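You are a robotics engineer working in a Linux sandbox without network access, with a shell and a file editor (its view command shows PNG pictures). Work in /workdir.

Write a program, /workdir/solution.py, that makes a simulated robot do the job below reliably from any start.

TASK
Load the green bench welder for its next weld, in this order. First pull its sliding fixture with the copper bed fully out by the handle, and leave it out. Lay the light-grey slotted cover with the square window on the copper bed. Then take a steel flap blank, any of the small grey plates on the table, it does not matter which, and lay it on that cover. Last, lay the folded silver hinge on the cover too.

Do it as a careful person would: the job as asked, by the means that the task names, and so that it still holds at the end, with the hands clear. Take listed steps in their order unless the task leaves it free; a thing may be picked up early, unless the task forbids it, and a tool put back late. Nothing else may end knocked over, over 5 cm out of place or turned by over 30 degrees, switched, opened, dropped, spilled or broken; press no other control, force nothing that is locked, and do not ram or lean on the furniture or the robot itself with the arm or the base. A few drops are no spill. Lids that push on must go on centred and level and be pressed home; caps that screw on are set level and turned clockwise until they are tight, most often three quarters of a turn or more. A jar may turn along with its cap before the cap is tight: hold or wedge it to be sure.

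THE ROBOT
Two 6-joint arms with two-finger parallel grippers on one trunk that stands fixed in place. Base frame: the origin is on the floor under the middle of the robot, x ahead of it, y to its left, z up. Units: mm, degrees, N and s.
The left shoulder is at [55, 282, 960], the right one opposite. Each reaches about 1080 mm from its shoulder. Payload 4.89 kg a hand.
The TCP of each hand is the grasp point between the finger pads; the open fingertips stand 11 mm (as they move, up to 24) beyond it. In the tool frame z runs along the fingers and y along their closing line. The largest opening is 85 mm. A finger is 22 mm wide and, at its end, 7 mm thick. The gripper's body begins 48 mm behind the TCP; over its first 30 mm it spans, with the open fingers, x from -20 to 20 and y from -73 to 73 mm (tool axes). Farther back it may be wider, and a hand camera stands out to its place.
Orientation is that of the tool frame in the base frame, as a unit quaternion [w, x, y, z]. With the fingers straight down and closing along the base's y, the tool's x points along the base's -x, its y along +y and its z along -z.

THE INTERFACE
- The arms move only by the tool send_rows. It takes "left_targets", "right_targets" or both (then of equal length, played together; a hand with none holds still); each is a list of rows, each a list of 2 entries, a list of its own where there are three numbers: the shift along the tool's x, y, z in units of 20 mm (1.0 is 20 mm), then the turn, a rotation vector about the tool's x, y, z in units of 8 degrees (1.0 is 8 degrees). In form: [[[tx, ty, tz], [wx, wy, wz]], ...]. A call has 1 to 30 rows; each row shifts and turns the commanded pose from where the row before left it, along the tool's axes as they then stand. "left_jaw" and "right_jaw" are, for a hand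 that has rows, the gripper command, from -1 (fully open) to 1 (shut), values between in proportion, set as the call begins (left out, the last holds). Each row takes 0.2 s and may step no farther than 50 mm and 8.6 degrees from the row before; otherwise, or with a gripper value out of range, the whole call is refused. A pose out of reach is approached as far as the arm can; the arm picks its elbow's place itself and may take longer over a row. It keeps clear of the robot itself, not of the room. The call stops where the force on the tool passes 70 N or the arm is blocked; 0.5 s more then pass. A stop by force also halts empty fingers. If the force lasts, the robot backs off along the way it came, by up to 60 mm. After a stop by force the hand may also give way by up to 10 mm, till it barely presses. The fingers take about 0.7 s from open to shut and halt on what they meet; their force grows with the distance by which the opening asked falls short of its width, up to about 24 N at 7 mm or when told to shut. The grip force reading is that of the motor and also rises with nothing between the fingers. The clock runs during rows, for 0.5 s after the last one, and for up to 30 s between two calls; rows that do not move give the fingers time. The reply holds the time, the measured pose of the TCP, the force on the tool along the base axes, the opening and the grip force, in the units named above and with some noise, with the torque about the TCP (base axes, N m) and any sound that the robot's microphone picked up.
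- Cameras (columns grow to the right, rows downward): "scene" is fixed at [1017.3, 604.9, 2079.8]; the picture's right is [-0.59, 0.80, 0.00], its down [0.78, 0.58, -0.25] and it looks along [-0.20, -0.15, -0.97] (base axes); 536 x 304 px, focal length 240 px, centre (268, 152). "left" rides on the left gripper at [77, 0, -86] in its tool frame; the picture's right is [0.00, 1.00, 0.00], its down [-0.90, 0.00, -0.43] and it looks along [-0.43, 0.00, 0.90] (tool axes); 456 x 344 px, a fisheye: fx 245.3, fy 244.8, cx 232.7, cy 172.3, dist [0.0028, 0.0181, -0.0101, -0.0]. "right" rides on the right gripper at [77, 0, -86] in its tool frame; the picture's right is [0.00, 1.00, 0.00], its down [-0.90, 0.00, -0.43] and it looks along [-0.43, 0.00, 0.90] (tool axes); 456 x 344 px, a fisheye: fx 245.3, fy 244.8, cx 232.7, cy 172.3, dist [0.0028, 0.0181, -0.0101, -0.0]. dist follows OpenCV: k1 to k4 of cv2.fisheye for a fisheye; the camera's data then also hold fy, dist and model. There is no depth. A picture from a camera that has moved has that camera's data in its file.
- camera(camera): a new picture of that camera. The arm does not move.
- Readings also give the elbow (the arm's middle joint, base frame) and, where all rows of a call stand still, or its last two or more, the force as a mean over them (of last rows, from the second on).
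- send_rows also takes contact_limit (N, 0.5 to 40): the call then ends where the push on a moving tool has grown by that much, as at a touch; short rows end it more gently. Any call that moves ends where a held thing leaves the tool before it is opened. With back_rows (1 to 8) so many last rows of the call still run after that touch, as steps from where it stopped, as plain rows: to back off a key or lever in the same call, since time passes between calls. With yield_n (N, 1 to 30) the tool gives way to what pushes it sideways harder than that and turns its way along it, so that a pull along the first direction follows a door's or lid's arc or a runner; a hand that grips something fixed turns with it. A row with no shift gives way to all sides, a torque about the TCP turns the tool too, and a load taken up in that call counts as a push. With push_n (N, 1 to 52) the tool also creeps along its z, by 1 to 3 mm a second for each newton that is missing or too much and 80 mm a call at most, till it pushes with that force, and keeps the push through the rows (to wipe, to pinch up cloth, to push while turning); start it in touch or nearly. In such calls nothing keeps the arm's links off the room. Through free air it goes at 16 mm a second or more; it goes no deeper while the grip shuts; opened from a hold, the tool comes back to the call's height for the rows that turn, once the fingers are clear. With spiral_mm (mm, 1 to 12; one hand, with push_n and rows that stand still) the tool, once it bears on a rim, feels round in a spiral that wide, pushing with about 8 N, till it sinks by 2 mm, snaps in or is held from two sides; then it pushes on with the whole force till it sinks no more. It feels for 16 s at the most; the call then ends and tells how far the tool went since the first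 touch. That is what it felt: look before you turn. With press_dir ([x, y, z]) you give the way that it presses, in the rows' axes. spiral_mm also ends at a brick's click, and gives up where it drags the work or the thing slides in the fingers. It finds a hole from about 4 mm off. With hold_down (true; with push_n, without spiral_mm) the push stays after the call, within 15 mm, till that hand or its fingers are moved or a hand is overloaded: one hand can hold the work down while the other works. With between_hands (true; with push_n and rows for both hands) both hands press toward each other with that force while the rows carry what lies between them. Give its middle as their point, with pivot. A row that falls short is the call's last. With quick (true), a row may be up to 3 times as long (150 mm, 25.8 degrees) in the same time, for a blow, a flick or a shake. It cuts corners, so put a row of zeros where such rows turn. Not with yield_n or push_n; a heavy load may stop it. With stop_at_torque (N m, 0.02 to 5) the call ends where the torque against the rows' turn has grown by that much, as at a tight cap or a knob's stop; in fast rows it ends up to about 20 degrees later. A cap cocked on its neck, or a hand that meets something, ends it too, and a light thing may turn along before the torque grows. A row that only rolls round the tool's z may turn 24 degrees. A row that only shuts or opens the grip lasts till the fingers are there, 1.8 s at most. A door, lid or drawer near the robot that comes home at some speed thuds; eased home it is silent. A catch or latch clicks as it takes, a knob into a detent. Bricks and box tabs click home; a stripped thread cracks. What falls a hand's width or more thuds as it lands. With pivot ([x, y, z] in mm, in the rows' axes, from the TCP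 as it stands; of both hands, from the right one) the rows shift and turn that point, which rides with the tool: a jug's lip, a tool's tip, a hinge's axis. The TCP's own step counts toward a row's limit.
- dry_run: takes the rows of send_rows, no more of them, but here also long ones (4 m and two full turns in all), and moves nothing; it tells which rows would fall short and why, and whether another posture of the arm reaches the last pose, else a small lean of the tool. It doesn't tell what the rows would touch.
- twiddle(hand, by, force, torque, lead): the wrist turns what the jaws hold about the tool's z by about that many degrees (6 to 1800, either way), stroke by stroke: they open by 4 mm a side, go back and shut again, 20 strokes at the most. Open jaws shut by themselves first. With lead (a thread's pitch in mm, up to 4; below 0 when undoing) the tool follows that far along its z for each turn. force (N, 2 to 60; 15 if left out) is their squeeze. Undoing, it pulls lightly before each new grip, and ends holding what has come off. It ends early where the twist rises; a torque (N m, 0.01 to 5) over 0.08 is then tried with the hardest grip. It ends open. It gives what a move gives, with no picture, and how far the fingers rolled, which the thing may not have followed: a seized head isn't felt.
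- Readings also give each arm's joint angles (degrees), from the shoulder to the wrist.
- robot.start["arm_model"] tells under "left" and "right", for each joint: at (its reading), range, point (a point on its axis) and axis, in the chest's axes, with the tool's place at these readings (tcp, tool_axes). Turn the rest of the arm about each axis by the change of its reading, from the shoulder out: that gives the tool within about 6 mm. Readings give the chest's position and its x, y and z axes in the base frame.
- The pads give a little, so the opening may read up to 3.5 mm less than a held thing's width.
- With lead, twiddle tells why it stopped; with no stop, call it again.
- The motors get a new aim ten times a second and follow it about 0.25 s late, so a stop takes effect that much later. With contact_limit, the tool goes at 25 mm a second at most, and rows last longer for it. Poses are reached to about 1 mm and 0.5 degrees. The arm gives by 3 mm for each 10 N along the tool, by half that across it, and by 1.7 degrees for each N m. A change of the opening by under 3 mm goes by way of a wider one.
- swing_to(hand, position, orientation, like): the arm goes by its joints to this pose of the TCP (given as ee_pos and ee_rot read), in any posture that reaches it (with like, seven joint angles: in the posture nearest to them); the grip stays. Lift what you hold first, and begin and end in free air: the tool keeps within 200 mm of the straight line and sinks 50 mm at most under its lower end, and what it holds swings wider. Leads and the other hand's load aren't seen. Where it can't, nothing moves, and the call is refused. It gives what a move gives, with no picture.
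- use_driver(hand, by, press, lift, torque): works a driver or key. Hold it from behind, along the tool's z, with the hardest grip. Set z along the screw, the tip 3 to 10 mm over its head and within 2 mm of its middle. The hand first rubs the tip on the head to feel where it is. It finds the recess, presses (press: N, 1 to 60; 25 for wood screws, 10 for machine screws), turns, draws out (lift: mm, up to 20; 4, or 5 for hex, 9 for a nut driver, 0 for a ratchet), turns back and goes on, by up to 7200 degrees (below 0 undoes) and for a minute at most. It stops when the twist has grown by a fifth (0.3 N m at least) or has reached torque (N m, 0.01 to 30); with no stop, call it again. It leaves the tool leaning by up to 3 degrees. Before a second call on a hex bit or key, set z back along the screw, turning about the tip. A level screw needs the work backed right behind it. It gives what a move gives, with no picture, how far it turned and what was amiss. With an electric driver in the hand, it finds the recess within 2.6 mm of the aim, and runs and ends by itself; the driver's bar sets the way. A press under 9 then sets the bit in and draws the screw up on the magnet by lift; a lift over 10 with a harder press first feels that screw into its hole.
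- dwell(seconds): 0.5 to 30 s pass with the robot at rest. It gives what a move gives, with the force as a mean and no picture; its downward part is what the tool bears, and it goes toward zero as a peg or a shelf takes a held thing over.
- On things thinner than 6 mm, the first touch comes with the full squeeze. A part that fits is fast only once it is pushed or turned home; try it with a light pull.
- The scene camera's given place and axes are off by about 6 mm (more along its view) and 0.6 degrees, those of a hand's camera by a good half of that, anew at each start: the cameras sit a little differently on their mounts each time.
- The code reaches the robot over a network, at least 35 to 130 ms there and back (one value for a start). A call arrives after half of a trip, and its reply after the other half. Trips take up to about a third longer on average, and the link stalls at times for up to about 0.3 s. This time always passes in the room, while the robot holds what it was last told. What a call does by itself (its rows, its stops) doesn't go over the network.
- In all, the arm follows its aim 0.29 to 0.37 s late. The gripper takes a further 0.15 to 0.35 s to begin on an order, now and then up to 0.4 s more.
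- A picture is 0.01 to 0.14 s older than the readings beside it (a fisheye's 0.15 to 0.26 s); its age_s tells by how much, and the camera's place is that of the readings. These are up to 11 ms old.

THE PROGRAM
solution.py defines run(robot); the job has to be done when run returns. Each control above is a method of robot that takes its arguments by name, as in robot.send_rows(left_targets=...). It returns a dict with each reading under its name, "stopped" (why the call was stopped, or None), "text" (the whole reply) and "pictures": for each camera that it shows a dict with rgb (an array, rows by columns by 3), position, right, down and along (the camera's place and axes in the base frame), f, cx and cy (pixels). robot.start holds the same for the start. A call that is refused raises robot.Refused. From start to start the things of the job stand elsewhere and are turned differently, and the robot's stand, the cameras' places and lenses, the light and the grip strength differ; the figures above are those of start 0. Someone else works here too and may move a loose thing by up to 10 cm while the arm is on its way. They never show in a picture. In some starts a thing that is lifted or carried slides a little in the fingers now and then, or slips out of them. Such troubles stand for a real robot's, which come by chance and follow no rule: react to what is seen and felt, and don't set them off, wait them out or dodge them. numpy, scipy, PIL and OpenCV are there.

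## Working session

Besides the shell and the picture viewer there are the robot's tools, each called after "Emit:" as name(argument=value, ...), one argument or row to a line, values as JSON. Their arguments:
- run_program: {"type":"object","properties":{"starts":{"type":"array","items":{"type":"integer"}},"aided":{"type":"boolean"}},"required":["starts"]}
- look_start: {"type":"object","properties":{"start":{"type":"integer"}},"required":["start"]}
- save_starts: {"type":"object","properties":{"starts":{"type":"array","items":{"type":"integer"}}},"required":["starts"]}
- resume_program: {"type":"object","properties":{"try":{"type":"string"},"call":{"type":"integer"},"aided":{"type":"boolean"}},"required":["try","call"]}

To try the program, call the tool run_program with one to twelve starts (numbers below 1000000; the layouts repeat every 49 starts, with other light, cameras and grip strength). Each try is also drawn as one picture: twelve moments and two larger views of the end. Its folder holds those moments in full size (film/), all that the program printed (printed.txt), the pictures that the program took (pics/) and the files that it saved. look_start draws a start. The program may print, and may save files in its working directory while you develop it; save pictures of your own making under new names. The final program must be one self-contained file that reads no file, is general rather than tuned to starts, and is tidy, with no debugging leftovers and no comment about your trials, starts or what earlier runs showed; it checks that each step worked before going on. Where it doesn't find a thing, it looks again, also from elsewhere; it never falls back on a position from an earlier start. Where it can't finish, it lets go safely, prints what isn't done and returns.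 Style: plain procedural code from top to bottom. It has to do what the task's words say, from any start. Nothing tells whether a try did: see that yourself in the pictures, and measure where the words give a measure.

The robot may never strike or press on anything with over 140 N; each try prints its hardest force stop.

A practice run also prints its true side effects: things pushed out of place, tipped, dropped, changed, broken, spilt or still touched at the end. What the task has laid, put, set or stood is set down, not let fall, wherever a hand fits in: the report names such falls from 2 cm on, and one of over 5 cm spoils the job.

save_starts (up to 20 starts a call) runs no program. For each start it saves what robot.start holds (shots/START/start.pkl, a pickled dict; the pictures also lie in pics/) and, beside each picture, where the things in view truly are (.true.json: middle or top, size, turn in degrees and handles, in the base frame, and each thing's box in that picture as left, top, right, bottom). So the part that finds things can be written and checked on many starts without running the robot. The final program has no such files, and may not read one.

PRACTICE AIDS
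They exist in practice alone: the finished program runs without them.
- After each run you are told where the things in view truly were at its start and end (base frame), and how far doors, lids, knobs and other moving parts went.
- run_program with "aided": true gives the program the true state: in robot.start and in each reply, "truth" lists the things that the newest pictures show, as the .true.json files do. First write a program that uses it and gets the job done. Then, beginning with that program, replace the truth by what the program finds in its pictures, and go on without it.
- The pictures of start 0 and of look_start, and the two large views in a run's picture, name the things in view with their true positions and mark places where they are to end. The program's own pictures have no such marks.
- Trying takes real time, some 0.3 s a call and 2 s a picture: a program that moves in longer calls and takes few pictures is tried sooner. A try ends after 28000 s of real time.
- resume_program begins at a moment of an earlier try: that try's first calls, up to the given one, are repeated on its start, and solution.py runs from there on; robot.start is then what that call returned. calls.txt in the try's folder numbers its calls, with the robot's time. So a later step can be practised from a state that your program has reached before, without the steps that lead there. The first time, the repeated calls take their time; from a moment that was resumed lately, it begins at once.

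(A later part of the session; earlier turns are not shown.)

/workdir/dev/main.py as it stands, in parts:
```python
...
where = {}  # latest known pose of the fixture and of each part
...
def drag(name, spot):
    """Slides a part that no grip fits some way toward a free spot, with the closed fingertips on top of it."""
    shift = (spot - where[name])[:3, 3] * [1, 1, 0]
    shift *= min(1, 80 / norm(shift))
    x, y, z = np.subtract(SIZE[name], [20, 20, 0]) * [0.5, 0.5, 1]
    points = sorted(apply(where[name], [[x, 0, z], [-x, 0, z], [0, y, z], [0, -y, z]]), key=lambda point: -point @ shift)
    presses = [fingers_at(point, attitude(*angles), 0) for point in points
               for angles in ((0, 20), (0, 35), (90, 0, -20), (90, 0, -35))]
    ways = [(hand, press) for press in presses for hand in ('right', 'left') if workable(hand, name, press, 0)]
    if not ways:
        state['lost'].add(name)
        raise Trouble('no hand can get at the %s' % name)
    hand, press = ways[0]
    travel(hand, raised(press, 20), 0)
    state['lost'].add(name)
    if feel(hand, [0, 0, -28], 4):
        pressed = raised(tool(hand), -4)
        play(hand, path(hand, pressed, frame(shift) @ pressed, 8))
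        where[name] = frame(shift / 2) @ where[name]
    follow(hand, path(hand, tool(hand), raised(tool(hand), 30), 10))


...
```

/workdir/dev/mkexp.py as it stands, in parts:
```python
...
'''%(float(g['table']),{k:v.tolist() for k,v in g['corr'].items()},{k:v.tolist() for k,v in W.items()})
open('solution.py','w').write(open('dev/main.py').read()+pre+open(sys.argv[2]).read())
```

```bash
cd /workdir; grep -n -v "^  fit fixture" runs/022_start24/trace.txt | sed -n 1,140p | cut -c1-220
```

```text
1:> survey:left #0 t=0
2:> calibrate:left #9 t=12
3:  mount left True [-2.28  3.4   1.71] [ 0.13  0.   -0.03] 749.66 cpu 2.0
4:> survey:right #23 t=31
5:> calibrate:right #32 t=48
6:  mount right True [ 3.48  1.3  -3.34] [-0.49  0.02 -0.04] 749.37 cpu 2.8
8:> view_fixture: #46 t=67
10:  fit cover #50 [820.69 329.8  749.37] yaw 148.86 tilt [-0.  0.] OK match 0.84 TRUE [821.0, 330.0, 754.0] 149.0 0
11:  fit flap #50 [ 719.6  -169.86  749.37] yaw -179.76 tilt [-0.  0.] OK match 0.59 TRUE [720.0, -170.0, 751.0] 0.0 0
12:  fit hinge #50 [691.82 159.44 749.37] yaw 9.40 tilt [0. 0.] OK match 0.73 TRUE [692.0, 159.0, 753.0] 10.0 0
13:> pull_fixture: #50 t=79
14:   #54 right stop: None p [943.2, 10.3, 787.7] F [1.3, 0.0, 1.8] w 10.2 g 43.8
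15:   #56 right stop: TOUCH p [838.2, 10.2, 787.8] F [2.7, 1.8, 0.8] w 9.5 g 43.6
16:   #57 right stop: None p [837.8, 10.0, 786.7] F [-0.5, 0.1, -0.4] w 28.4 g 0.0
17:> view_fixture: #58 t=115
19:> load:cover #62 t=122
20:  plan cover ['right'] None
21:> set_aside:cover #62 t=122
22:  plan cover ['right', 'left'] ('left', 'grip', array([ 43.  , -19.  ,  24.09]), array([ 0.,  0., -1.]), 'goal', '[796.65 249.52 749.37] yaw -179.94 tilt [0. 0.]')
23:> take:left,cover #62 t=122
24:  fit cover #65 [820.72 329.5  749.37] yaw 148.70 tilt [0. 0.] OK match 0.91 TRUE [821.0, 330.0, 754.0] 149.0 0
25:  fit cover #67 [820.98 329.69 749.37] yaw 148.80 tilt [0. 0.] OK match 0.89 TRUE [821.0, 330.0, 754.0] 149.0 0
26:   #69 left stop: TOUCH p [794.8, 368.0, 773.1] F [0.3, 0.7, 0.9] w 35.8 g 0.0
27:   #71 left stop: None p [794.6, 368.2, 775.1] F [0.4, -0.1, 0.7] w 18.5 g 43.0
28:  fit cover #73 [821.83 329.34 763.62] yaw 148.70 tilt [0.75 0.2 ] OK match 0.86 TRUE [822.0, 330.0, 768.0] 149.0 0
29:> carry:left,cover #73 t=142
30:> line_up:left,cover #74 t=146
31:  fit cover #75 [796.5  249.32 778.53] yaw 179.79 tilt [0.18 0.26] OK match 0.78 TRUE [797.0, 250.0, 782.0] 180.0 1
32:  fit cover #77 [796.69 249.99 761.37] yaw -179.66 tilt [-0.03  0.03] OK match 0.80 TRUE [797.0, 250.0, 765.0] -180.0 1
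33:   #78 left stop: TOUCH p [753.4, 269.0, 775.2] F [0.6, 1.0, -0.3] w 18.5 g 43.9
34:   #79 left stop: None p [753.4, 269.0, 775.2] F [-0.1, 1.0, 0.0] w 37.6 g 0.1
35:> load:cover #80 t=156
36:  plan cover ['right'] ('right', 'grip', array([43.  , -7.48, 26.36]), array([ 0.  , -0.5 , -0.87]), 'goal', '[954.37   9.85 789.18] yaw -179.92 tilt [-4.  0.]')
37:> take:right,cover #80 t=156
38:  fit cover #83 [796.58 250.3  749.37] yaw -179.57 tilt [0. 0.] OK match 0.89 TRUE [797.0, 250.0, 754.0] -180.0 0
39:  fit cover #85 [796.57 250.17 749.37] yaw -179.54 tilt [ 0. -0.] OK match 0.85 TRUE [797.0, 250.0, 754.0] -180.0 0
40:   #88 right stop: TOUCH p [754.1, 257.3, 775.3] F [-0.2, 0.0, 0.4] w 36.2 g 0.1
41:   #90 right stop: None p [754.0, 257.5, 777.8] F [0.4, -0.8, 0.1] w 18.5 g 44.2
42:  fit cover #92 [796.49 249.72 763.21] yaw -179.54 tilt [ 0.22 -0.19] OK match 0.76 TRUE [797.0, 250.0, 767.0] -180.0 0
43:> carry:right,cover #92 t=177
44:DROP cover [-139.35   -0.     14.66]
45:Trying again: induced drop
46:   #98 right stop: None p [800.9, 17.7, 841.5] F [0.0, -0.5, 0.3] w 37.8 g 0.1
47:> load:cover #99 t=192
48:> seek:cover #99 t=192
49:> spot_at_fixture:cover #99 t=192
50:> view_fixture: #99 t=192
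52:  fit cover #107 [818.67  10.68 766.08] yaw 179.83 tilt [-18.5    0.07] OK match 0.89 TRUE [818.0, 11.0, 770.0] 180.0 18
53:SEEK cover 4 pics [-136.01    1.17  -19.41] yaw 179.74 tilt [-18.5    0.07] TRUE [(array([-136.67,    1.48,  -15.48]), 180.0, 18)]
54:  plan cover ['right'] None
55:> set_aside:cover #107 t=207
56:  plan cover ['right', 'left'] None
57:> drag:cover #107 t=207
58:   #109 right stop: TOUCH p [819.4, 110.5, 800.1] F [0.1, -0.1, 2.1] w 0.0 g 33.8
59:> load:cover #111 t=229
60:> seek:cover #111 t=229
61:> spot_at_fixture:cover #111 t=229
62:> view_fixture: #111 t=229
64:  fit cover #119 [822.19  64.44 768.85] yaw -175.33 tilt [-13.83   3.85] OK match 0.84 TRUE [822.0, 64.0, 773.0] -174.0 14
65:SEEK cover 4 pics [-132.5    54.97  -16.62] yaw -175.44 tilt [-13.83   3.85] TRUE [(array([-132.69,   54.52,  -12.47]), -174.0, 14)]
66:  plan cover ['right'] ('right', 'grip', array([43.  , -7.48, 26.36]), array([ 0.  , -0.5 , -0.87]), 'goal', '[954.66   9.72 789.13] yaw -179.89 tilt [-4.  0.]')
67:> take:right,cover #119 t=242
68:  fit cover #121 [821.96  63.6  768.83] yaw -175.56 tilt [-13.84   3.8 ] OK match 0.88 TRUE [822.0, 64.0, 773.0] -174.0 14
69:  fit cover #123 [822.45  63.9  768.94] yaw -175.51 tilt [-13.84   3.81] OK match 0.85 TRUE [822.0, 64.0, 773.0] -174.0 14
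70:   #127 right stop: TOUCH p [775.5, 69.1, 780.1] F [0.4, -1.0, 1.2] w 36.4 g 0.0
71:   #129 right stop: None p [775.3, 69.0, 782.2] F [-0.7, 0.1, -0.9] w 18.5 g 43.9
72:  fit cover #131 [822.93  63.72 783.1 ] yaw -175.77 tilt [-13.6    3.72] OK match 0.74 TRUE [822.0, 65.0, 787.0] -175.0 14
73:> carry:right,cover #131 t=268
74:> seat_cover:right #132 t=274
75:> line_up:right,cover #132 t=274
76:  fit cover #133 [954.52   8.7  806.71] yaw -179.57 tilt [-4.09 -0.28] OK match 0.69 TRUE [955.0, 10.0, 811.0] -179.0 4
77:  fit cover #136 [957.64  12.59 805.03] yaw -179.52 tilt [-4.24 -1.89] OK match 0.68 TRUE [958.0, 13.0, 809.0] -180.0 5
78:   #137 right stop: TOUCH p [912.8, 20.2, 813.1] F [0.8, 0.9, 1.0] w 18.5 g 44.4
79:   #138 right stop: TOUCH p [912.9, 15.0, 813.1] F [0.4, 1.1, 0.7] w 18.5 g 43.9
80:   #140 right stop: TOUCH p [913.4, 15.6, 813.2] F [0.3, 1.2, 0.0] w 18.5 g 43.4
81:   #141 right stop: TOUCH p [910.1, 15.5, 813.2] F [-0.8, 0.5, 0.4] w 18.5 g 43.7
82:   #142 right stop: None p [910.0, 16.6, 813.0] F [0.0, 0.3, -0.3] w 37.7 g 0.1
83:> view_fixture: #143 t=291
85:  fit cover #147 [954.04   7.87 788.39] yaw -179.24 tilt [0.02 1.23] OK match 0.86 TRUE [955.0, 8.0, 792.0] -179.0 1
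86:> load:cover #147 t=298
87:  plan cover ['right'] ('right', 'grip', array([43.  , -7.48, 26.36]), array([ 0.  , -0.5 , -0.87]), 'goal', '[954.61   9.85 789.13] yaw -179.98 tilt [-4.  0.]')
88:> take:right,cover #147 t=298
89:  fit cover #149 [954.03   7.46 788.4 ] yaw -179.34 tilt [0.02 1.23] OK match 0.84 TRUE [955.0, 8.0, 792.0] -179.0 1
90:  fit cover #151 [954.22   7.74 788.39] yaw -179.37 tilt [0.02 1.23] OK match 0.78 TRUE [955.0, 8.0, 792.0] -179.0 1
91:   #153 right stop: TOUCH p [911.9, 15.4, 811.3] F [0.0, -0.9, 0.2] w 36.6 g 0.3
92:   #155 right stop: None p [911.9, 15.4, 813.3] F [-0.1, 0.4, 0.0] w 18.5 g 43.4
93:  fit cover #157 [954.78   7.82 802.41] yaw -179.92 tilt [0.25 1.43] OK match 0.65 TRUE [955.0, 9.0, 806.0] -180.0 1
94:> carry:right,cover #157 t=312
95:> seat_cover:right #158 t=315
96:> line_up:right,cover #158 t=315
97:  fit cover #159 [954.37  10.2  806.71] yaw -179.66 tilt [-4.05 -0.03] OK match 0.69 TRUE [954.0, 11.0, 810.0] -179.0 4
98:  fit cover #163 [957.    12.1  804.71] yaw 179.91 tilt [-4.   -1.89] OK match 0.68 TRUE [957.0, 13.0, 809.0] 180.0 5
99:   #164 right stop: TOUCH p [912.9, 19.6, 813.4] F [0.2, 0.2, 0.6] w 18.5 g 43.9
100:   #165 right stop: TOUCH p [912.5, 14.8, 813.2] F [0.0, 0.5, 0.2] w 18.5 g 44.1
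101:   #167 right stop: TOUCH p [912.4, 15.5, 813.3] F [-0.4, 1.1, 1.3] w 18.5 g 44.3
102:   #168 right stop: TOUCH p [908.6, 15.6, 813.4] F [0.9, 1.0, -2.0] w 18.5 g 44.1
103:   #169 right stop: None p [908.6, 15.6, 813.5] F [-0.2, -0.8, -0.7] w 37.7 g 0.0
104:> view_fixture: #170 t=333
106:  fit cover #174 [953.18   8.11 785.63] yaw -179.79 tilt [-0.11 -0.03] OK match 0.88 TRUE [954.0, 8.0, 790.0] 180.0 0
107:> load:flap #174 t=340
108:  plan flap ['right'] ('right', 'grip', array([-3.55,  0.  , 18.42]), array([-0.42,  0.  , -0.91]), 'goal', '[966.24  -7.84 793.63] yaw -179.79 tilt [0. 0.]')
109:> take:right,flap #174 t=340
110:  fit flap #176 [ 719.36 -170.21  749.37] yaw -179.82 tilt [-0.  0.] OK match 0.68 TRUE [720.0, -170.0, 751.0] 0.0 0
111:  fit flap #178 [ 718.72 -169.98  749.37] yaw 179.94 tilt [-0.  0.] OK match 0.68 TRUE [720.0, -170.0, 751.0] 0.0 0
112:   #180 right stop: TOUCH p [722.4, -169.8, 766.4] F [-0.3, -0.2, 1.4] w 80.6 g 0.8
113:   #182 right stop: None p [721.8, -169.9, 768.4] F [-3.1, 0.3, 12.8] w 73.2 g 11.4
114:  fit flap #184 [ 718.66 -169.13  762.93] yaw -179.62 tilt [0.22 0.  ] OK match 0.54 TRUE [720.0, -170.0, 764.0] 0.0 0
115:> carry:right,flap #184 t=356
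116:   #185 right stop: stopped in row 6 (right hand): the held thing left the tool; the commanded pose is now the measured one p [781.0, -131.3, 785.1] F [1.4, 0.0, -0.3] w 70.3 g 0.1
117:Trying again: stopped in row 6 (right hand): the held thing left the tool; the commanded pose is now the measured one
118:   #187 right stop: None p [780.7, -131.8, 795.4] F [0.7, -0.5, -0.6] w 82.0 g 0.0
119:> load:flap #188 t=363
120:> seek:flap #188 t=363
121:> spot_at_fixture:flap #188 t=363
122:> view_fixture: #188 t=363
124:  fit flap #196 [ 767.15 -136.3   749.64] yaw 0.25 tilt [ 0.5  -0.04] OK match 0.65 TRUE [768.0, -136.0, 751.0] 0.0 0
125:SEEK flap 4 pics [-187.89 -145.84  -35.83] yaw 0.19 tilt [ 0.5  -0.04] TRUE [(array([-187.04, -145.54,  -34.47]), 0.0, 0)]
126:  plan flap ['right'] ('right', 'grip', array([ 3.55,  0.  , 18.42]), array([ 0.42,  0.  , -0.91]), 'goal', '[966.24  -7.84 793.63] yaw 0.21 tilt [0. 0.]')
127:> take:right,flap #196 t=376
128:  fit flap #198 [ 766.73 -136.26  749.64] yaw 0.14 tilt [ 0.5  -0.04] OK match 0.70 TRUE [768.0, -136.0, 751.0] 0.0 0
129:  fit flap #200 [ 766.51 -135.97  749.64] yaw 0.07 tilt [ 0.5  -0.04] OK match 0.68 TRUE [768.0, -136.0, 751.0] 0.0 0
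130:   #202 right stop: TOUCH p [770.3, -135.6, 766.6] F [-0.6, -0.7, 0.9] w 79.8 g 0.6
131:   #204 right stop: None p [770.0, -134.3, 768.5] F [-5.1, 2.5, 13.4] w 73.0 g 12.0
132:   #205 right stop: stopped in row 7 (right hand): the held thing left the tool; the commanded pose is now the measured one p [770.9, -136.1, 782.6] F [-0.1, 0.7, -0.7] w 70.2 g 0.0
133:Trying again: stopped in row 7 (right hand): the held thing left the tool; the commanded pose is now the measured one
134:   #207 right stop: None p [770.8, -136.2, 792.2] F [0.8, 0.0, 0.0] w 82.1 g 0.0
135:> load:flap #208 t=412
136:> seek:flap #208 t=412
137:> spot_at_fixture:flap #208 t=412
138:> view_fixture: #208 t=412
140:  fit flap #216 [ 768.4  -133.4   749.68] yaw -179.64 tilt [-0.27  0.02] OK match 0.64 TRUE [769.0, -133.0, 751.0] 0.0 0
141:SEEK flap 4 pics [-186.57 -143.09  -35.72] yaw -179.71 tilt [-0.27  0.02] TRUE [(array([-185.97, -142.69,  -34.4 ]), 0.0, 0)]
142:  plan flap ['right'] ('right', 'grip', array([-3.55,  0.  , 18.42]), array([-0.42,  0.  , -0.91]), 'goal', '[966.24  -7.84 793.63] yaw -179.79 tilt [0. 0.]')
143:> take:right,flap #216 t=426
144:  fit flap #218 [ 768.32 -133.33  749.68] yaw -179.44 tilt [-0.27  0.02] OK match 0.69 TRUE [769.0, -133.0, 751.0] 0.0 0
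145:  fit flap #220 [ 767.79 -133.24  749.68] yaw -179.59 tilt [-0.27  0.02] OK match 0.67 TRUE [769.0, -133.0, 751.0] 0.0 0
146:   #224 right stop: TOUCH p [771.1, -133.5, 766.4] F [-0.2, -0.1, 0.8] w 80.1 g 0.5
147:   #226 right stop: None p [770.6, -132.6, 768.7] F [-5.8, 0.6, 10.9] w 73.3 g 12.3
148:   #227 right stop: stopped in row 7 (right hand): the held thing left the tool; the commanded pose is now the measured one p [771.4, -133.2, 783.1] F [0.9, 0.5, 0.3] w 73.5 g 0.1
149:Trying again: stopped in row 7 (right hand): the held thing left the tool; the commanded pose is now the measured one
```

```bash
cd /workdir && grep -n -v "^  fit fixture" runs/022_start16/trace.txt | sed -n 25,75p | cut -c1-220
```

```text
28:DROP cover [-139.35   -0.     14.66]
29:Trying again: induced drop
30:   #81 right stop: None p [750.3, -82.2, 840.1] F [-0.2, 0.6, -0.4] w 38.0 g 0.2
31:> load:cover #82 t=164
32:> seek:cover #82 t=164
33:> spot_at_fixture:cover #82 t=164
34:> view_fixture: #82 t=164
36:  fit cover #90 [769.51 -88.85 766.66] yaw 178.92 tilt [-18.61   0.06] OK match 0.90 TRUE [768.0, -89.0, 770.0] 179.0 18
37:SEEK cover 4 pics [-134.97    1.24  -19.27] yaw 178.88 tilt [-18.61   0.06] TRUE [(array([-136.49,    1.09,  -15.93]), 179.0, 18)]
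38:  plan cover ['right'] None
39:> set_aside:cover #90 t=180
40:  plan cover ['right', 'left'] None
41:> drag:cover #90 t=180
42:   #92 right stop: TOUCH p [729.5, -87.9, 787.0] F [-0.2, -0.4, 1.1] w 0.2 g 15.6
43:> load:cover #94 t=202
44:> seek:cover #94 t=202
45:> spot_at_fixture:cover #94 t=202
46:> view_fixture: #94 t=202
48:  fit cover #102 [769.36 -88.82 766.68] yaw 178.96 tilt [-18.47   0.08] OK match 0.90 TRUE [768.0, -89.0, 770.0] 179.0 18
49:SEEK cover 4 pics [-135.32    1.3   -19.46] yaw 178.92 tilt [-18.47   0.08] TRUE [(array([-136.68,    1.12,  -16.14]), 179.0, 18)]
50:  plan cover ['right'] None
51:> set_aside:cover #102 t=216
52:  plan cover ['right', 'left'] None
53:> drag:cover #102 t=216
54:   #104 right stop: TOUCH p [728.9, -88.1, 786.9] F [-0.4, -0.1, 0.5] w 0.1 g 16.0
55:> load:cover #106 t=238
56:> seek:cover #106 t=238
57:> spot_at_fixture:cover #106 t=238
58:> view_fixture: #106 t=238
60:  fit cover #114 [769.25 -88.94 766.65] yaw 178.96 tilt [-18.37   0.11] OK match 0.90 TRUE [768.0, -89.0, 770.0] 179.0 18
61:SEEK cover 4 pics [-135.36    1.2   -19.46] yaw 178.93 tilt [-18.37   0.11] TRUE [(array([-136.61,    1.14,  -16.12]), 179.0, 18)]
62:  plan cover ['right'] None
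63:> set_aside:cover #114 t=252
64:  plan cover ['right', 'left'] None
65:> drag:cover #114 t=252
66:   #116 right stop: TOUCH p [728.8, -88.7, 786.8] F [0.3, -0.6, 0.5] w 0.1 g 16.7
67:> load:cover #118 t=274
68:> seek:cover #118 t=274
69:> spot_at_fixture:cover #118 t=274
70:> view_fixture: #118 t=274
72:  fit cover #126 [769.33 -88.96 766.67] yaw 178.94 tilt [-18.52   0.14] OK match 0.89 TRUE [768.0, -89.0, 770.0] 179.0 18
73:SEEK cover 4 pics [-135.15    1.16  -19.5 ] yaw 178.95 tilt [-18.52   0.14] TRUE [(array([-136.48,    1.12,  -16.17]), 179.0, 18)]
74:  plan cover ['right'] None
75:> set_aside:cover #126 t=288
76:  plan cover ['right', 'left'] None
77:> drag:cover #126 t=288
78:   #128 right stop: TOUCH p [729.2, -87.6, 787.2] F [0.1, 0.5, 0.8] w 0.1 g 15.9
79:> load:cover #130 t=310
80:> seek:cover #130 t=310
81:> spot_at_fixture:cover #130 t=310
82:> view_fixture: #130 t=310
```

```bash
cd /workdir && python3 - <<'E'
s=open('dev/main.py').read()
s=s.replace("""    shift = (spot - where[name])[:3, 3] * [1, 1, 0]
    shift *= min(1, 80 / norm(shift))
""","""    shift = (spot - where[name])[:3, 3] * [1, 1, 0]
    across_slope = np.cross(where[name][:3, 2], [0, 0, 1])
    if norm(across_slope) > 0.1:
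        shift = across_slope * np.copysign(80 / norm(across_slope), across_slope @ shift)
    shift *= min(1, 80 / norm(shift))
""")
open('dev/main.py','w').write(s)
E
cat dev/main.py dev/hook.py dev/drops.py > solution.py; grep -n -v "^  fit fixture" runs/022_start18/trace.txt | tail -22 | cut -c1-200;  grep -n -B3 -A3 "not in the fingers" runs/022_start18/trace.txt | cut -c1-200
```

```text
303:> seek:hinge #444 t=986
304:> spot_at_fixture:hinge #444 t=986
305:> view_fixture: #444 t=986
307:  fit hinge #452 [ 901.28 -121.32  767.23] yaw 148.71 tilt [ -0.81 -27.44] OK match 0.78 TRUE [901.0, -122.0, 770.0] 149.0 153
308:SEEK hinge 4 pics [-103.26  -81.72  -19.33] yaw 148.76 tilt [ -0.81 -27.44] TRUE [(array([-103.53,  -82.4 ,  -16.56]), 149.0, 153)]
309:  plan hinge ['right'] None
310:> set_aside:hinge #452 t=1000
311:  plan hinge ['right', 'left'] None
312:> drag:hinge #452 t=1000
313:   #454 right stop: TOUCH p [889.4, -144.5, 786.6] F [-0.7, 0.3, 2.0] w 0.3 g 21.2
314:> load:hinge #456 t=1025
315:> seek:hinge #456 t=1025
316:> spot_at_fixture:hinge #456 t=1025
317:> view_fixture: #456 t=1025
319:  fit hinge #464 [ 901.36 -121.71  767.4 ] yaw 148.51 tilt [ -0.76 -27.35] OK match 0.79 TRUE [901.0, -122.0, 769.0] 148.0 153
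320:SEEK hinge 4 pics [-103.24  -81.53  -19.07] yaw 148.54 tilt [ -0.76 -27.35] TRUE [(array([-103.61,  -81.81,  -17.47]), 148.0, 153)]
321:  plan hinge ['right'] None
322:> set_aside:hinge #464 t=1039
323:  plan hinge ['right', 'left'] None
324:> drag:hinge #464 t=1039
325:   #466 right stop: TOUCH p [890.7, -143.5, 787.3] F [0.0, -0.4, 3.6] w 0.0 g 21.9
326:Not done: lay the hinge on the cover; confirm that the flap blank still lies on the cover
59-  fit cover #118 [866.32 -40.44 766.78] yaw -176.20 tilt [-18.18  -0.02] OK match 0.67 TRUE [865.0, -44.0, 770.0] -176.0 18
60-   #126 left stop: None p [896.5, -9.4, 805.6] F [1.0, 0.5, 1.1] w 18.6 g 26.9
61-  fit cover #128 [866.73 -45.48 780.13] yaw -176.07 tilt [-18.06   0.11] NO match 0.43 TRUE [865.0, -46.0, 783.0] -176.0 18
62:Trying again: the cover is not in the fingers as it should be
63-   #129 left stop: TOUCH p [895.9, -9.8, 805.8] F [-0.7, -0.3, 0.5] w 18.6 g 26.4
64-   #130 left stop: None p [895.9, -9.8, 805.8] F [0.5, -0.3, 0.8] w 37.9 g 0.1
65-> load:cover #131 t=261
```

Emit:
run_program(
  starts=[16,18,14],
  aided=true,
)

```text
start 16: the program ran to its end; ended at 341 s after 156 calls; force stops 0; side effects: none; picture: runs/023_start16/film.png
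truly, at the start (base frame, mm): welding shuttle middle [1007.0, -90.0, 778.0], slid to 0.0 (shut 0.0, open 105.0); slotted vent cover middle [677.0, 264.0, 754.0], turned 175.0 degrees; welding nest top [1010.0, -90.0, 786.0], turned -90.0 degrees; steel flap blank middle [670.0, -270.0, 751.0], turned 0.0 degrees; butt hinge middle [786.0, 156.0, 753.0], turned 98.0 degrees; steel flap blank middle [1115.0, 815.0, 758.0], turned -33.0 degrees; steel flap blank middle [1073.0, 707.0, 760.0], turned -71.0 degrees; steel flap blank middle [1091.0, 726.0, 761.0], turned -66.0 degrees; steel flap blank middle [1092.0, 641.0, 757.0], turned -112.0 degrees; steel flap blank middle [1096.0, 647.0, 757.0], turned -106.0 degrees; steel flap blank middle [1104.0, 664.0, 759.0], turned -107.0 degrees; steel flap blank middle [1112.0, 680.0, 759.0], turned -90.0 degrees; steel flap blank middle [1123.0, 693.0, 758.0], turned -90.0 degrees; steel flap blank middle [1130.0, 708.0, 758.0], turned -109.0 degrees; steel flap blank middle [1130.0, 722.0, 759.0], turned -109.0 degrees; steel flap blank middle [1141.0, 735.0, 759.0], turned -115.0 degrees
truly, at the end (base frame, mm): welding shuttle middle [1007.0, -90.0, 778.0], slid to -0.0 (shut 0.0, open 105.0); slotted vent cover middle [892.0, -92.0, 777.0], turned 167.0 degrees; welding nest top [1010.0, -90.0, 786.0], turned -90.0 degrees; steel flap blank middle [670.0, -270.0, 751.0], turned 0.0 degrees; butt hinge middle [786.0, 156.0, 753.0], turned 98.0 degrees; steel flap blank middle [1115.0, 815.0, 758.0], turned -33.0 degrees; steel flap blank middle [1073.0, 707.0, 760.0], turned -71.0 degrees; steel flap blank middle [1091.0, 726.0, 761.0], turned -66.0 degrees; steel flap blank middle [1096.0, 647.0, 757.0],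 turned -106.0 degrees; steel flap blank middle [1104.0, 664.0, 759.0], turned -107.0 degrees; steel flap blank middle [1112.0, 680.0, 759.0], turned -90.0 degrees; steel flap blank middle [1123.0, 693.0, 758.0], turned -90.0 degrees; steel flap blank middle [1130.0, 708.0, 758.0], turned -109.0 degrees; steel flap blank middle [1130.0, 722.0, 759.0], turned -109.0 degrees; steel flap blank middle [1141.0, 735.0, 759.0], turned -115.0 degrees; steel flap blank middle [1146.0, 741.0, 759.0], turned -112.0 degrees
truly, parts that move: welding shuttle slides from 0 (shut) to 105 (open) mm: 0 at the start, 0 to 105 on the way, -0 at the end
DROP cover [-114.03   -0.01   18.49]
Trying again: induced drop
SEEK cover 4 pics [-135.64   -6.07  -19.48] yaw 175.13 tilt [-18.35   0.16] TRUE [(array([-136.59,   -6.07,  -16.19]), 175.0, 18)]
SEEK cover 4 pics [-130.1   -46.58  -16.98] yaw 170.40 tilt [-14.82  -3.13] TRUE [(array([-130.48,  -47.  ,  -13.19]), 169.0, 15)]
Trying again: stopped in row 6 (right hand): the held thing left the tool; the commanded pose is now the measured one
SEEK cover 2 pics [ 2.87  0.72 28.72] yaw 179.65 tilt [-3.37 -3.51] TRUE [(array([-12.49,  -2.  ,  -9.19]), 167.0, 17)]
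Trying again: the fixture is not where it was expected
SEEK cover 2 pics [ 2.87  0.72 28.72] yaw 179.65 tilt [-3.37 -3.51] TRUE [(array([-12.49,  -2.  ,  -9.19]), 167.0, 17)]
Trying again: the fixture is not where it was expected
SEEK cover 2 pics [ 2.87  0.72 28.72] yaw 179.65 tilt [-3.37 -3.51] TRUE [(array([-12.49,  -2.  ,  -9.19]), 167.0, 17)]
Trying again: the fixture is not where it was expected
SEEK cover 2 pics [ 2.87  0.72 28.72] yaw 179.65 tilt [-3.37 -3.51] TRUE [(array([-12.49,  -2.  ,  -9.19]), 167.0, 17)]
Trying again: the fixture is not where it was expected
SEEK cover 2 pics [ 2.87  0.72 28.72] yaw 179.65 tilt [-3.37 -3.51] TRUE [(array([-12.49,  -2.  ,  -9.19]), 167.0, 17)]
Trying again: the fixture is not where it was expected
SEEK cover 2 pics [ 2.87  0.72 28.72] yaw 179.65 tilt [-3.37 -3.51] TRUE [(array([-12.49,  -2.  ,  -9.19]), 167.0, 17)]
Trying again: the fixture is not where it was expected
SEEK cover 2 pics [ 2.87  0.72 28.72] yaw 179.65 tilt [-3.37 -3.51] TRUE [(array([-12.49,  -2.  ,  -9.19]), 167.0, 17)]
Trying again: the fixture is not where it was expected
SEEK cover 2 pics [ 2.87  0.72 28.72] yaw 179.65 tilt [-3.37 -3.51] TRUE [(array([-12.49,  -2.  ,  -9.19]), 167.0, 17)]
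Trying again: the fixture is not where it was expected
SEEK cover 2 pics [ 2.87  0.72 28.72] yaw 179.65 tilt [-3.37 -3.51] TRUE [(array([-12.49,  -2.  ,  -9.19]), 167.0, 17)]
Trying again: the fixture is not where it was expected
Not done: lay the cover on the copper bed; lay a flap blank on the cover; lay the hinge on the cover; confirm that the flap blank still lies on the cover
end 156 calls 340.9 s

start 18: the program ran to its end; ended at 761 s after 376 calls; force stops 0; side effects: none; picture: runs/023_start18/film.png
truly, at the start (base frame, mm): welding shuttle middle [1107.0, -40.0, 778.0], slid to 0.0 (shut 0.0, open 105.0); slotted vent cover middle [831.0, 343.0, 754.0], turned 52.0 degrees; welding nest top [1110.0, -40.0, 786.0], turned -90.0 degrees; steel flap blank middle [770.0, -220.0, 751.0], turned 0.0 degrees; butt hinge middle [708.0, -59.0, 753.0], turned 115.0 degrees; steel flap blank middle [1052.0, 884.0, 755.0], turned -73.0 degrees; steel flap blank middle [1116.0, 919.0, 756.0], turned -64.0 degrees; steel flap blank middle [1215.0, 865.0, 758.0], turned -33.0 degrees; steel flap blank middle [1173.0, 757.0, 760.0], turned -71.0 degrees; steel flap blank middle [1191.0, 776.0, 761.0], turned -66.0 degrees; steel flap blank middle [1192.0, 691.0, 757.0], turned -112.0 degrees; steel flap blank middle [1196.0, 697.0, 757.0], turned -106.0 degrees; steel flap blank middle [1204.0, 714.0, 759.0], turned -107.0 degrees; steel flap blank middle [1212.0, 729.0, 759.0], turned -90.0 degrees; steel flap blank middle [1223.0, 743.0, 758.0], turned -90.0 degrees; steel flap blank middle [1230.0, 758.0, 758.0], turned -109.0 degrees
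truly, at the end (base frame, mm): welding shuttle middle [1002.0, -40.0, 778.0], slid to 104.9 (shut 0.0, open 105.0); slotted vent cover middle [1004.0, -42.0, 790.0], turned -180.0 degrees; welding nest top [1005.0, -40.0, 786.0], turned -90.0 degrees; steel flap blank middle [1019.0, -86.0, 795.0], turned 1.0 degrees; butt hinge middle [972.0, -58.0, 797.0], turned 1.0 degrees; steel flap blank middle [1215.0, 865.0, 758.0], turned -33.0 degrees; steel flap blank middle [1173.0, 757.0, 760.0], turned -71.0 degrees; steel flap blank middle [1191.0, 776.0, 761.0], turned -66.0 degrees; steel flap blank middle [1192.0, 691.0, 757.0], turned -112.0 degrees; steel flap blank middle [1196.0, 697.0, 757.0], turned -106.0 degrees; steel flap blank middle [1204.0, 714.0, 759.0], turned -107.0 degrees; steel flap blank middle [1212.0, 729.0, 759.0], turned -90.0 degrees; steel flap blank middle [1223.0, 743.0, 758.0], turned -90.0 degrees; steel flap blank middle [1230.0, 758.0, 758.0], turned -109.0 degrees; steel flap blank middle [1230.0, 772.0, 759.0], turned -109.0 degrees; steel flap blank middle [1241.0, 785.0, 759.0], turned -115.0 degrees
truly, parts that move: welding shuttle slides from 0 (shut) to 105 (open) mm: 0 at the start, 0 to 105 on the way, 104.9 at the end
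DROP cover [-117.87   -0.02   19.51]
Trying again: induced drop
SEEK cover 4 pics [-131.08    2.69  -18.74] yaw 179.90 tilt [-19.54  -0.02] TRUE [(array([-132.79,    3.03,  -14.88]), -180.0, 19)]
SEEK cover 4 pics [-133.93   55.82  -19.22] yaw 177.55 tilt [-18.73   0.08] TRUE [(array([-134.72,   55.78,  -14.66]), 178.0, 19)]
DROP cover [-106.49   -0.02   19.89]
Trying again: induced drop
SEEK cover 4 pics [-133.32   -0.56  -18.56] yaw -179.91 tilt [-19.07   0.01] TRUE [(array([-134.63,   -0.54,  -14.19]), -180.0, 19)]
SEEK cover 4 pics [-133.     67.76  -17.37] yaw 177.24 tilt [-14.23   3.25] TRUE [(array([-133.36,   68.14,  -13.8 ]), 178.0, 14)]
DROP flap [-80.16 -87.3   14.06]
Trying again: induced drop
SEEK flap 4 pics [-109.7   -91.81  -20.05] yaw -151.90 tilt [-30.93   1.56] TRUE [(array([-110.03,  -92.1 ,  -18.55]), 29.0, 31)]
DROP flap [-97.98 -95.42  13.71]
Trying again: induced drop
SEEK flap 4 pics [-127.22  -94.23  -35.82] yaw -2.77 tilt [ 0.   -0.17] TRUE [(array([-127.12,  -94.11,  -34.66]), -3.0, 0)]
SEEK flap 4 pics [-158.27 -119.28  -35.47] yaw 176.91 tilt [0.1  0.26] TRUE [(array([-158.18, -118.92,  -34.53]), -3.0, 0)]
DROP hinge [-77.33 -76.07  14.41]
Trying again: induced drop
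SEEK hinge 4 pics [-98.71 -82.63 -18.88] yaw -27.11 tilt [-10.16  23.68] TRUE [(array([-97.86, -83.71, -16.73]), -23.0, 26)]
The welder is loaded.
end 376 calls 760.8 s

start 14: the program ran to its end; ended at 609 s after 310 calls; force stops 0; side effects: none; picture: runs/023_start14/film.png
truly, at the start (base frame, mm): welding shuttle middle [1057.0, -90.0, 778.0], slid to 0.0 (shut 0.0, open 105.0); slotted vent cover middle [836.0, 237.0, 754.0], turned 68.0 degrees; welding nest top [1060.0, -90.0, 786.0], turned -90.0 degrees; steel flap blank middle [720.0, -270.0, 751.0], turned 0.0 degrees; butt hinge middle [653.0, -161.0, 753.0], turned 15.0 degrees; steel flap blank middle [1002.0, 834.0, 755.0], turned -73.0 degrees; steel flap blank middle [1066.0, 869.0, 756.0], turned -64.0 degrees; steel flap blank middle [1165.0, 815.0, 758.0], turned -33.0 degrees; steel flap blank middle [1123.0, 707.0, 760.0], turned -71.0 degrees; steel flap blank middle [1141.0, 726.0, 761.0], turned -66.0 degrees; steel flap blank middle [1142.0, 641.0, 757.0], turned -112.0 degrees; steel flap blank middle [1146.0, 647.0, 757.0], turned -106.0 degrees; steel flap blank middle [1154.0, 664.0, 759.0], turned -107.0 degrees; steel flap blank middle [1162.0, 680.0, 759.0], turned -90.0 degrees; steel flap blank middle [1173.0, 693.0, 758.0], turned -90.0 degrees; steel flap blank middle [1180.0, 708.0, 758.0], turned -109.0 degrees
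truly, at the end (base frame, mm): welding shuttle middle [952.0, -90.0, 778.0], slid to 105.0 (shut 0.0, open 105.0); slotted vent cover middle [954.0, -91.0, 790.0], turned 180.0 degrees; welding nest top [955.0, -90.0, 786.0], turned -90.0 degrees; steel flap blank middle [967.0, -108.0, 795.0], turned 0.0 degrees; steel flap blank middle [1165.0, 815.0, 758.0], turned -33.0 degrees; steel flap blank middle [1123.0, 707.0, 760.0], turned -71.0 degrees; steel flap blank middle [1141.0, 726.0, 761.0], turned -66.0 degrees; steel flap blank middle [1146.0, 647.0, 757.0], turned -106.0 degrees; steel flap blank middle [1154.0, 664.0, 759.0], turned -107.0 degrees; steel flap blank middle [1162.0, 680.0, 759.0], turned -90.0 degrees; steel flap blank middle [1173.0, 693.0, 758.0], turned -90.0 degrees; steel flap blank middle [1180.0, 708.0, 758.0], turned -109.0 degrees; steel flap blank middle [1180.0, 722.0, 759.0], turned -109.0 degrees; steel flap blank middle [1191.0, 735.0, 759.0], turned -115.0 degrees; steel flap blank middle [1196.0, 741.0, 759.0], turned -112.0 degrees; steel flap blank middle [1005.0, 644.0, 758.0], turned -44.0 degrees
truly, parts that move: welding shuttle slides from 0 (shut) to 105 (open) mm: 0 at the start, 0 to 105 on the way, 105 at the end
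DROP cover [-175.72   77.52    7.08]
Trying again: induced drop
SEEK cover 4 pics [-178.43   80.13  -36.14] yaw -179.33 tilt [-0.08  0.07] TRUE [(array([-177.81,   80.13,  -32.28]), -179.0, 0)]
DROP cover [-163.41   -0.      7.52]
Trying again: induced drop
SEEK cover 4 pics [-172.6    -1.23  -36.19] yaw 178.23 tilt [-0.03  0.07] TRUE [(array([-171.96,   -1.29,  -32.35]), 178.0, 0)]
DROP flap [-63.91 -66.59  13.86]
Trying again: induced drop
SEEK flap 4 pics [-67.22 -70.06   4.51] yaw 178.19 tilt [-15.73  -0.67] TRUE [(array([-66.79, -69.61,   4.69]), -2.0, 15)]
DROP hinge [-82.12 -82.51  13.74]
Trying again: induced drop
SEEK hinge 4 pics [-102.82  -94.39  -34.9 ] yaw -178.98 tilt [-1.49  0.35] TRUE [(array([-98.94, -89.53, -33.16]), 1.0, 0)]
SEEK hinge 4 pics [-132.47 -113.99  -35.78] yaw 1.08 tilt [0.59 0.37] TRUE [(array([-132.18, -114.17,  -33.35]), 1.0, 0)]
DROP hinge [-75.29 -72.58  13.76]
Trying again: induced drop
SEEK hinge 4 pics [-103.72  -82.37  -18.72] yaw -20.38 tilt [-7.74 24.6 ] TRUE [(array([-103.73,  -83.01,  -17.3 ]), -17.0, 26)]
The welder is loaded.
end 310 calls 608.7 s
```

```bash
cd /workdir && grep -n -v "^  fit fixture" runs/023_start16/trace.txt | sed -n 26,80p | cut -c1-220; grep "fit fixture" runs/023_start16/trace.txt | tail -8
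```

```text
29:Trying again: induced drop
30:   #80 right stop: None p [777.0, -82.0, 840.4] F [-0.6, 1.3, -0.4] w 37.9 g 0.0
31:> load:cover #81 t=165
32:> seek:cover #81 t=165
33:> spot_at_fixture:cover #81 t=165
34:> view_fixture: #81 t=165
36:  fit cover #89 [768.96 -96.   766.71] yaw 175.11 tilt [-18.35   0.16] OK match 0.89 TRUE [768.0, -96.0, 770.0] 175.0 18
37:SEEK cover 4 pics [-135.64   -6.07  -19.48] yaw 175.13 tilt [-18.35   0.16] TRUE [(array([-136.59,   -6.07,  -16.19]), 175.0, 18)]
38:  plan cover ['right'] None
39:> set_aside:cover #89 t=182
40:  plan cover ['right', 'left'] None
41:> drag:cover #89 t=182
42:   #91 right stop: TOUCH p [761.0, -195.3, 800.2] F [0.4, 0.1, 0.3] w 0.0 g 20.0
43:> load:cover #93 t=204
44:> seek:cover #93 t=204
45:> spot_at_fixture:cover #93 t=204
46:> view_fixture: #93 t=204
48:  fit cover #101 [ 774.39 -136.58  769.22] yaw 170.40 tilt [-14.82  -3.13] OK match 0.89 TRUE [774.0, -137.0, 773.0] 169.0 15
49:SEEK cover 4 pics [-130.1   -46.58  -16.98] yaw 170.40 tilt [-14.82  -3.13] TRUE [(array([-130.48,  -47.  ,  -13.19]), 169.0, 15)]
50:  plan cover ['right'] ('right', 'grip', array([43.  , -7.48, 26.36]), array([ 0.  , -0.5 , -0.87]), 'goal', '[904.36 -90.   789.86] yaw 180.00 tilt [-4.  0.]')
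51:> take:right,cover #101 t=218
52:  fit cover #103 [ 774.11 -136.95  769.14] yaw 170.35 tilt [-14.82  -3.14] OK match 0.89 TRUE [774.0, -137.0, 773.0] 169.0 15
53:  fit cover #105 [ 774.35 -136.72  769.21] yaw 170.35 tilt [-14.82  -3.14] OK match 0.82 TRUE [774.0, -137.0, 773.0] 169.0 15
54:   #108 right stop: TOUCH p [728.9, -121.5, 780.2] F [-0.4, -0.6, 1.0] w 36.0 g 0.1
55:   #110 right stop: None p [728.7, -121.5, 782.1] F [-0.4, 0.2, -0.1] w 18.4 g 25.7
56:  fit cover #112 [ 774.11 -136.81  782.78] yaw 170.27 tilt [-14.53  -3.21] OK match 0.78 TRUE [774.0, -136.0, 786.0] 169.0 15
57:> carry:right,cover #112 t=242
58:> seat_cover:right #113 t=249
59:> line_up:right,cover #113 t=249
60:  fit cover #114 [900.4  -93.07 799.4 ] yaw 173.16 tilt [ 1.36 -8.92] OK match 0.60 TRUE [901.0, -94.0, 802.0] 172.0 8
61:   #115 right stop: stopped in row 6 (right hand): the held thing left the tool; the commanded pose is now the measured one p [862.9, -78.0, 830.2] F [-0.6, -0.2, -0.5] w 0.0 g 20.9
62:Trying again: stopped in row 6 (right hand): the held thing left the tool; the commanded pose is now the measured one
63:   #117 right stop: None p [862.7, -77.9, 839.7] F [-0.7, -0.4, 0.9] w 38.2 g 0.1
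64:> load:cover #118 t=258
65:> seek:cover #118 t=258
66:> spot_at_fixture:cover #118 t=258
67:> view_fixture: #118 t=258
69:SEEK cover 2 pics [ 2.87  0.72 28.72] yaw 179.65 tilt [-3.37 -3.51] TRUE [(array([-12.49,  -2.  ,  -9.19]), 167.0, 17)]
70:Trying again: the fixture is not where it was expected
71:> load:cover #122 t=267
72:> seek:cover #122 t=267
73:> spot_at_fixture:cover #122 t=267
74:> view_fixture: #122 t=267
76:SEEK cover 2 pics [ 2.87  0.72 28.72] yaw 179.65 tilt [-3.37 -3.51] TRUE [(array([-12.49,  -2.  ,  -9.19]), 167.0, 17)]
77:Trying again: the fixture is not where it was expected
78:> load:cover #126 t=275
79:> seek:cover #126 t=275
80:> spot_at_fixture:cover #126 t=275
81:> view_fixture: #126 t=275
83:SEEK cover 2 pics [ 2.87  0.72 28.72] yaw 179.65 tilt [-3.37 -3.51] TRUE [(array([-12.49,  -2.  ,  -9.19]), 167.0, 17)]
84:Trying again: the fixture is not where it was expected
85:> load:cover #130 t=284
86:> seek:cover #130 t=284
87:> spot_at_fixture:cover #130 t=284
88:> view_fixture: #130 t=284
  fit fixture #126 [1009.13  -89.51  786.59] yaw 0.23 tilt [ 0.76 -0.38] NO match 0.54 TRUE [1010.0, -90.0, 786.0] -90.0 
  fit fixture #130 [1009.06  -89.7   786.47] yaw 0.31 tilt [ 0.55 -0.32] NO match 0.54 TRUE [1010.0, -90.0, 786.0] -90.0 
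  fit fixture #134 [1009.32  -89.67  786.52] yaw 0.40 tilt [ 0.83 -0.21] NO match 0.53 TRUE [1010.0, -90.0, 786.0] -90.0 
  fit fixture #138 [1009.34  -89.69  786.46] yaw 0.36 tilt [ 0.72 -0.2 ] NO match 0.53 TRUE [1010.0, -90.0, 786.0] -90.0 
  fit fixture #142 [1009.53  -89.55  786.34] yaw 0.28 tilt [ 0.83 -0.32] NO match 0.54 TRUE [1010.0, -90.0, 786.0] -90.0 
  fit fixture #146 [1009.19  -89.63  786.48] yaw 0.18 tilt [ 0.49 -0.3 ] NO match 0.54 TRUE [1010.0, -90.0, 786.0] -90.0 
  fit fixture #150 [1009.1   -89.89  786.51] yaw 0.28 tilt [ 0.74 -0.27] NO match 0.54 TRUE [1010.0, -90.0, 786.0] -90.0 
  fit fixture #154 [1009.17  -89.45  786.5 ] yaw 0.35 tilt [ 0.78 -0.35] NO match 0.53 TRUE [1010.0, -90.0, 786.0] -90.0 
```

View /workdir/runs/023_start16/film.png

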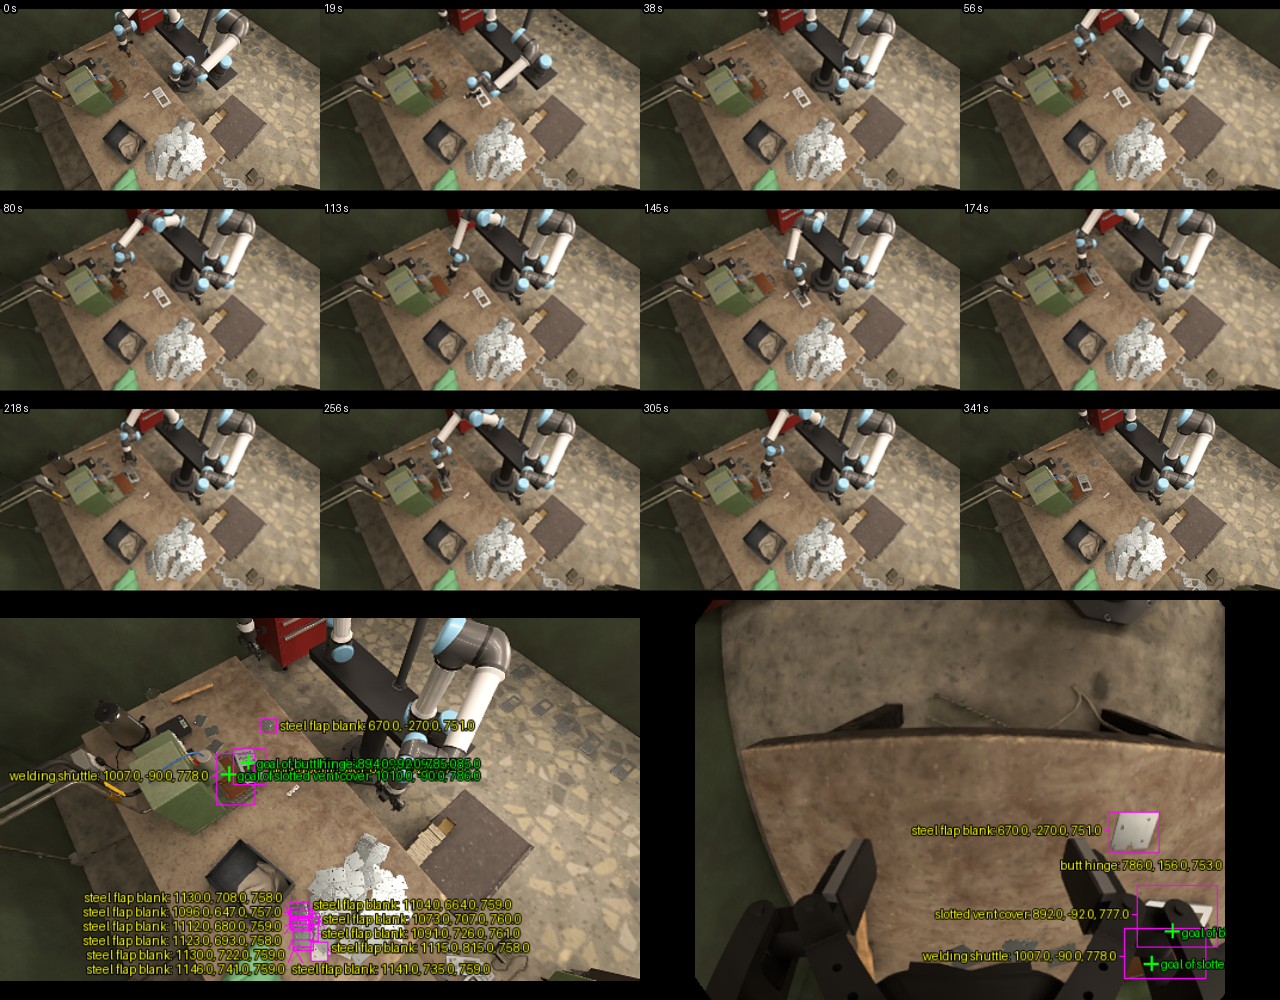

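```bash
cd /workdir && cat dev/vw.py; cat dev/mkexp.py; python3 dev/vw.py 023_start16:105:112:114:120 2>&1 | tail -3
```

```text
from off import *
# usage: run:call[:k] ...  shows the fits made at that call
ims=[]
for a in sys.argv[1:]:
    d,*ns=a.split(':'); g=load_log('runs/'+d)
    for n in ns:
        for i,e in enumerate(g['LOG']):
            if e['call']==int(n):
                it=[(c['name'],c['pose']) for c in g['CALLS'] if i in c['ids']]
                ims.append(overlay(g['pics'][i],it,1.5,'%s #%s %s'%(d,n,e['tag'])))
sheet(ims,3)
# usage: mkexp.py RUN expfile  -> solution.py = main + state of that run + experiment
from off import *
g=L('runs/%s/log.pkl'%sys.argv[1]); W=g['LOG'][int(sys.argv[3]) if len(sys.argv)>3 else -1]['where']
pre='''
np.set_printoptions(precision=2, suppress=True, linewidth=170)
def setup(robot):
    state.update({'robot': robot, 'reply': robot.start, 'chest': np.array([0,0,960.]), 'table': %r, 'correction': {k: np.array(v) for k,v in %r.items()}, 'held': None, 'lost': set(), 'in order': []})
    where.update({k: np.array(v) for k,v in %r.items()})
'''%(float(g['table']),{k:v.tolist() for k,v in g['corr'].items()},{k:v.tolist() for k,v in W.items()})
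open('solution.py','w').write(open('dev/main.py').read()+pre+open(sys.argv[2]).read())
```

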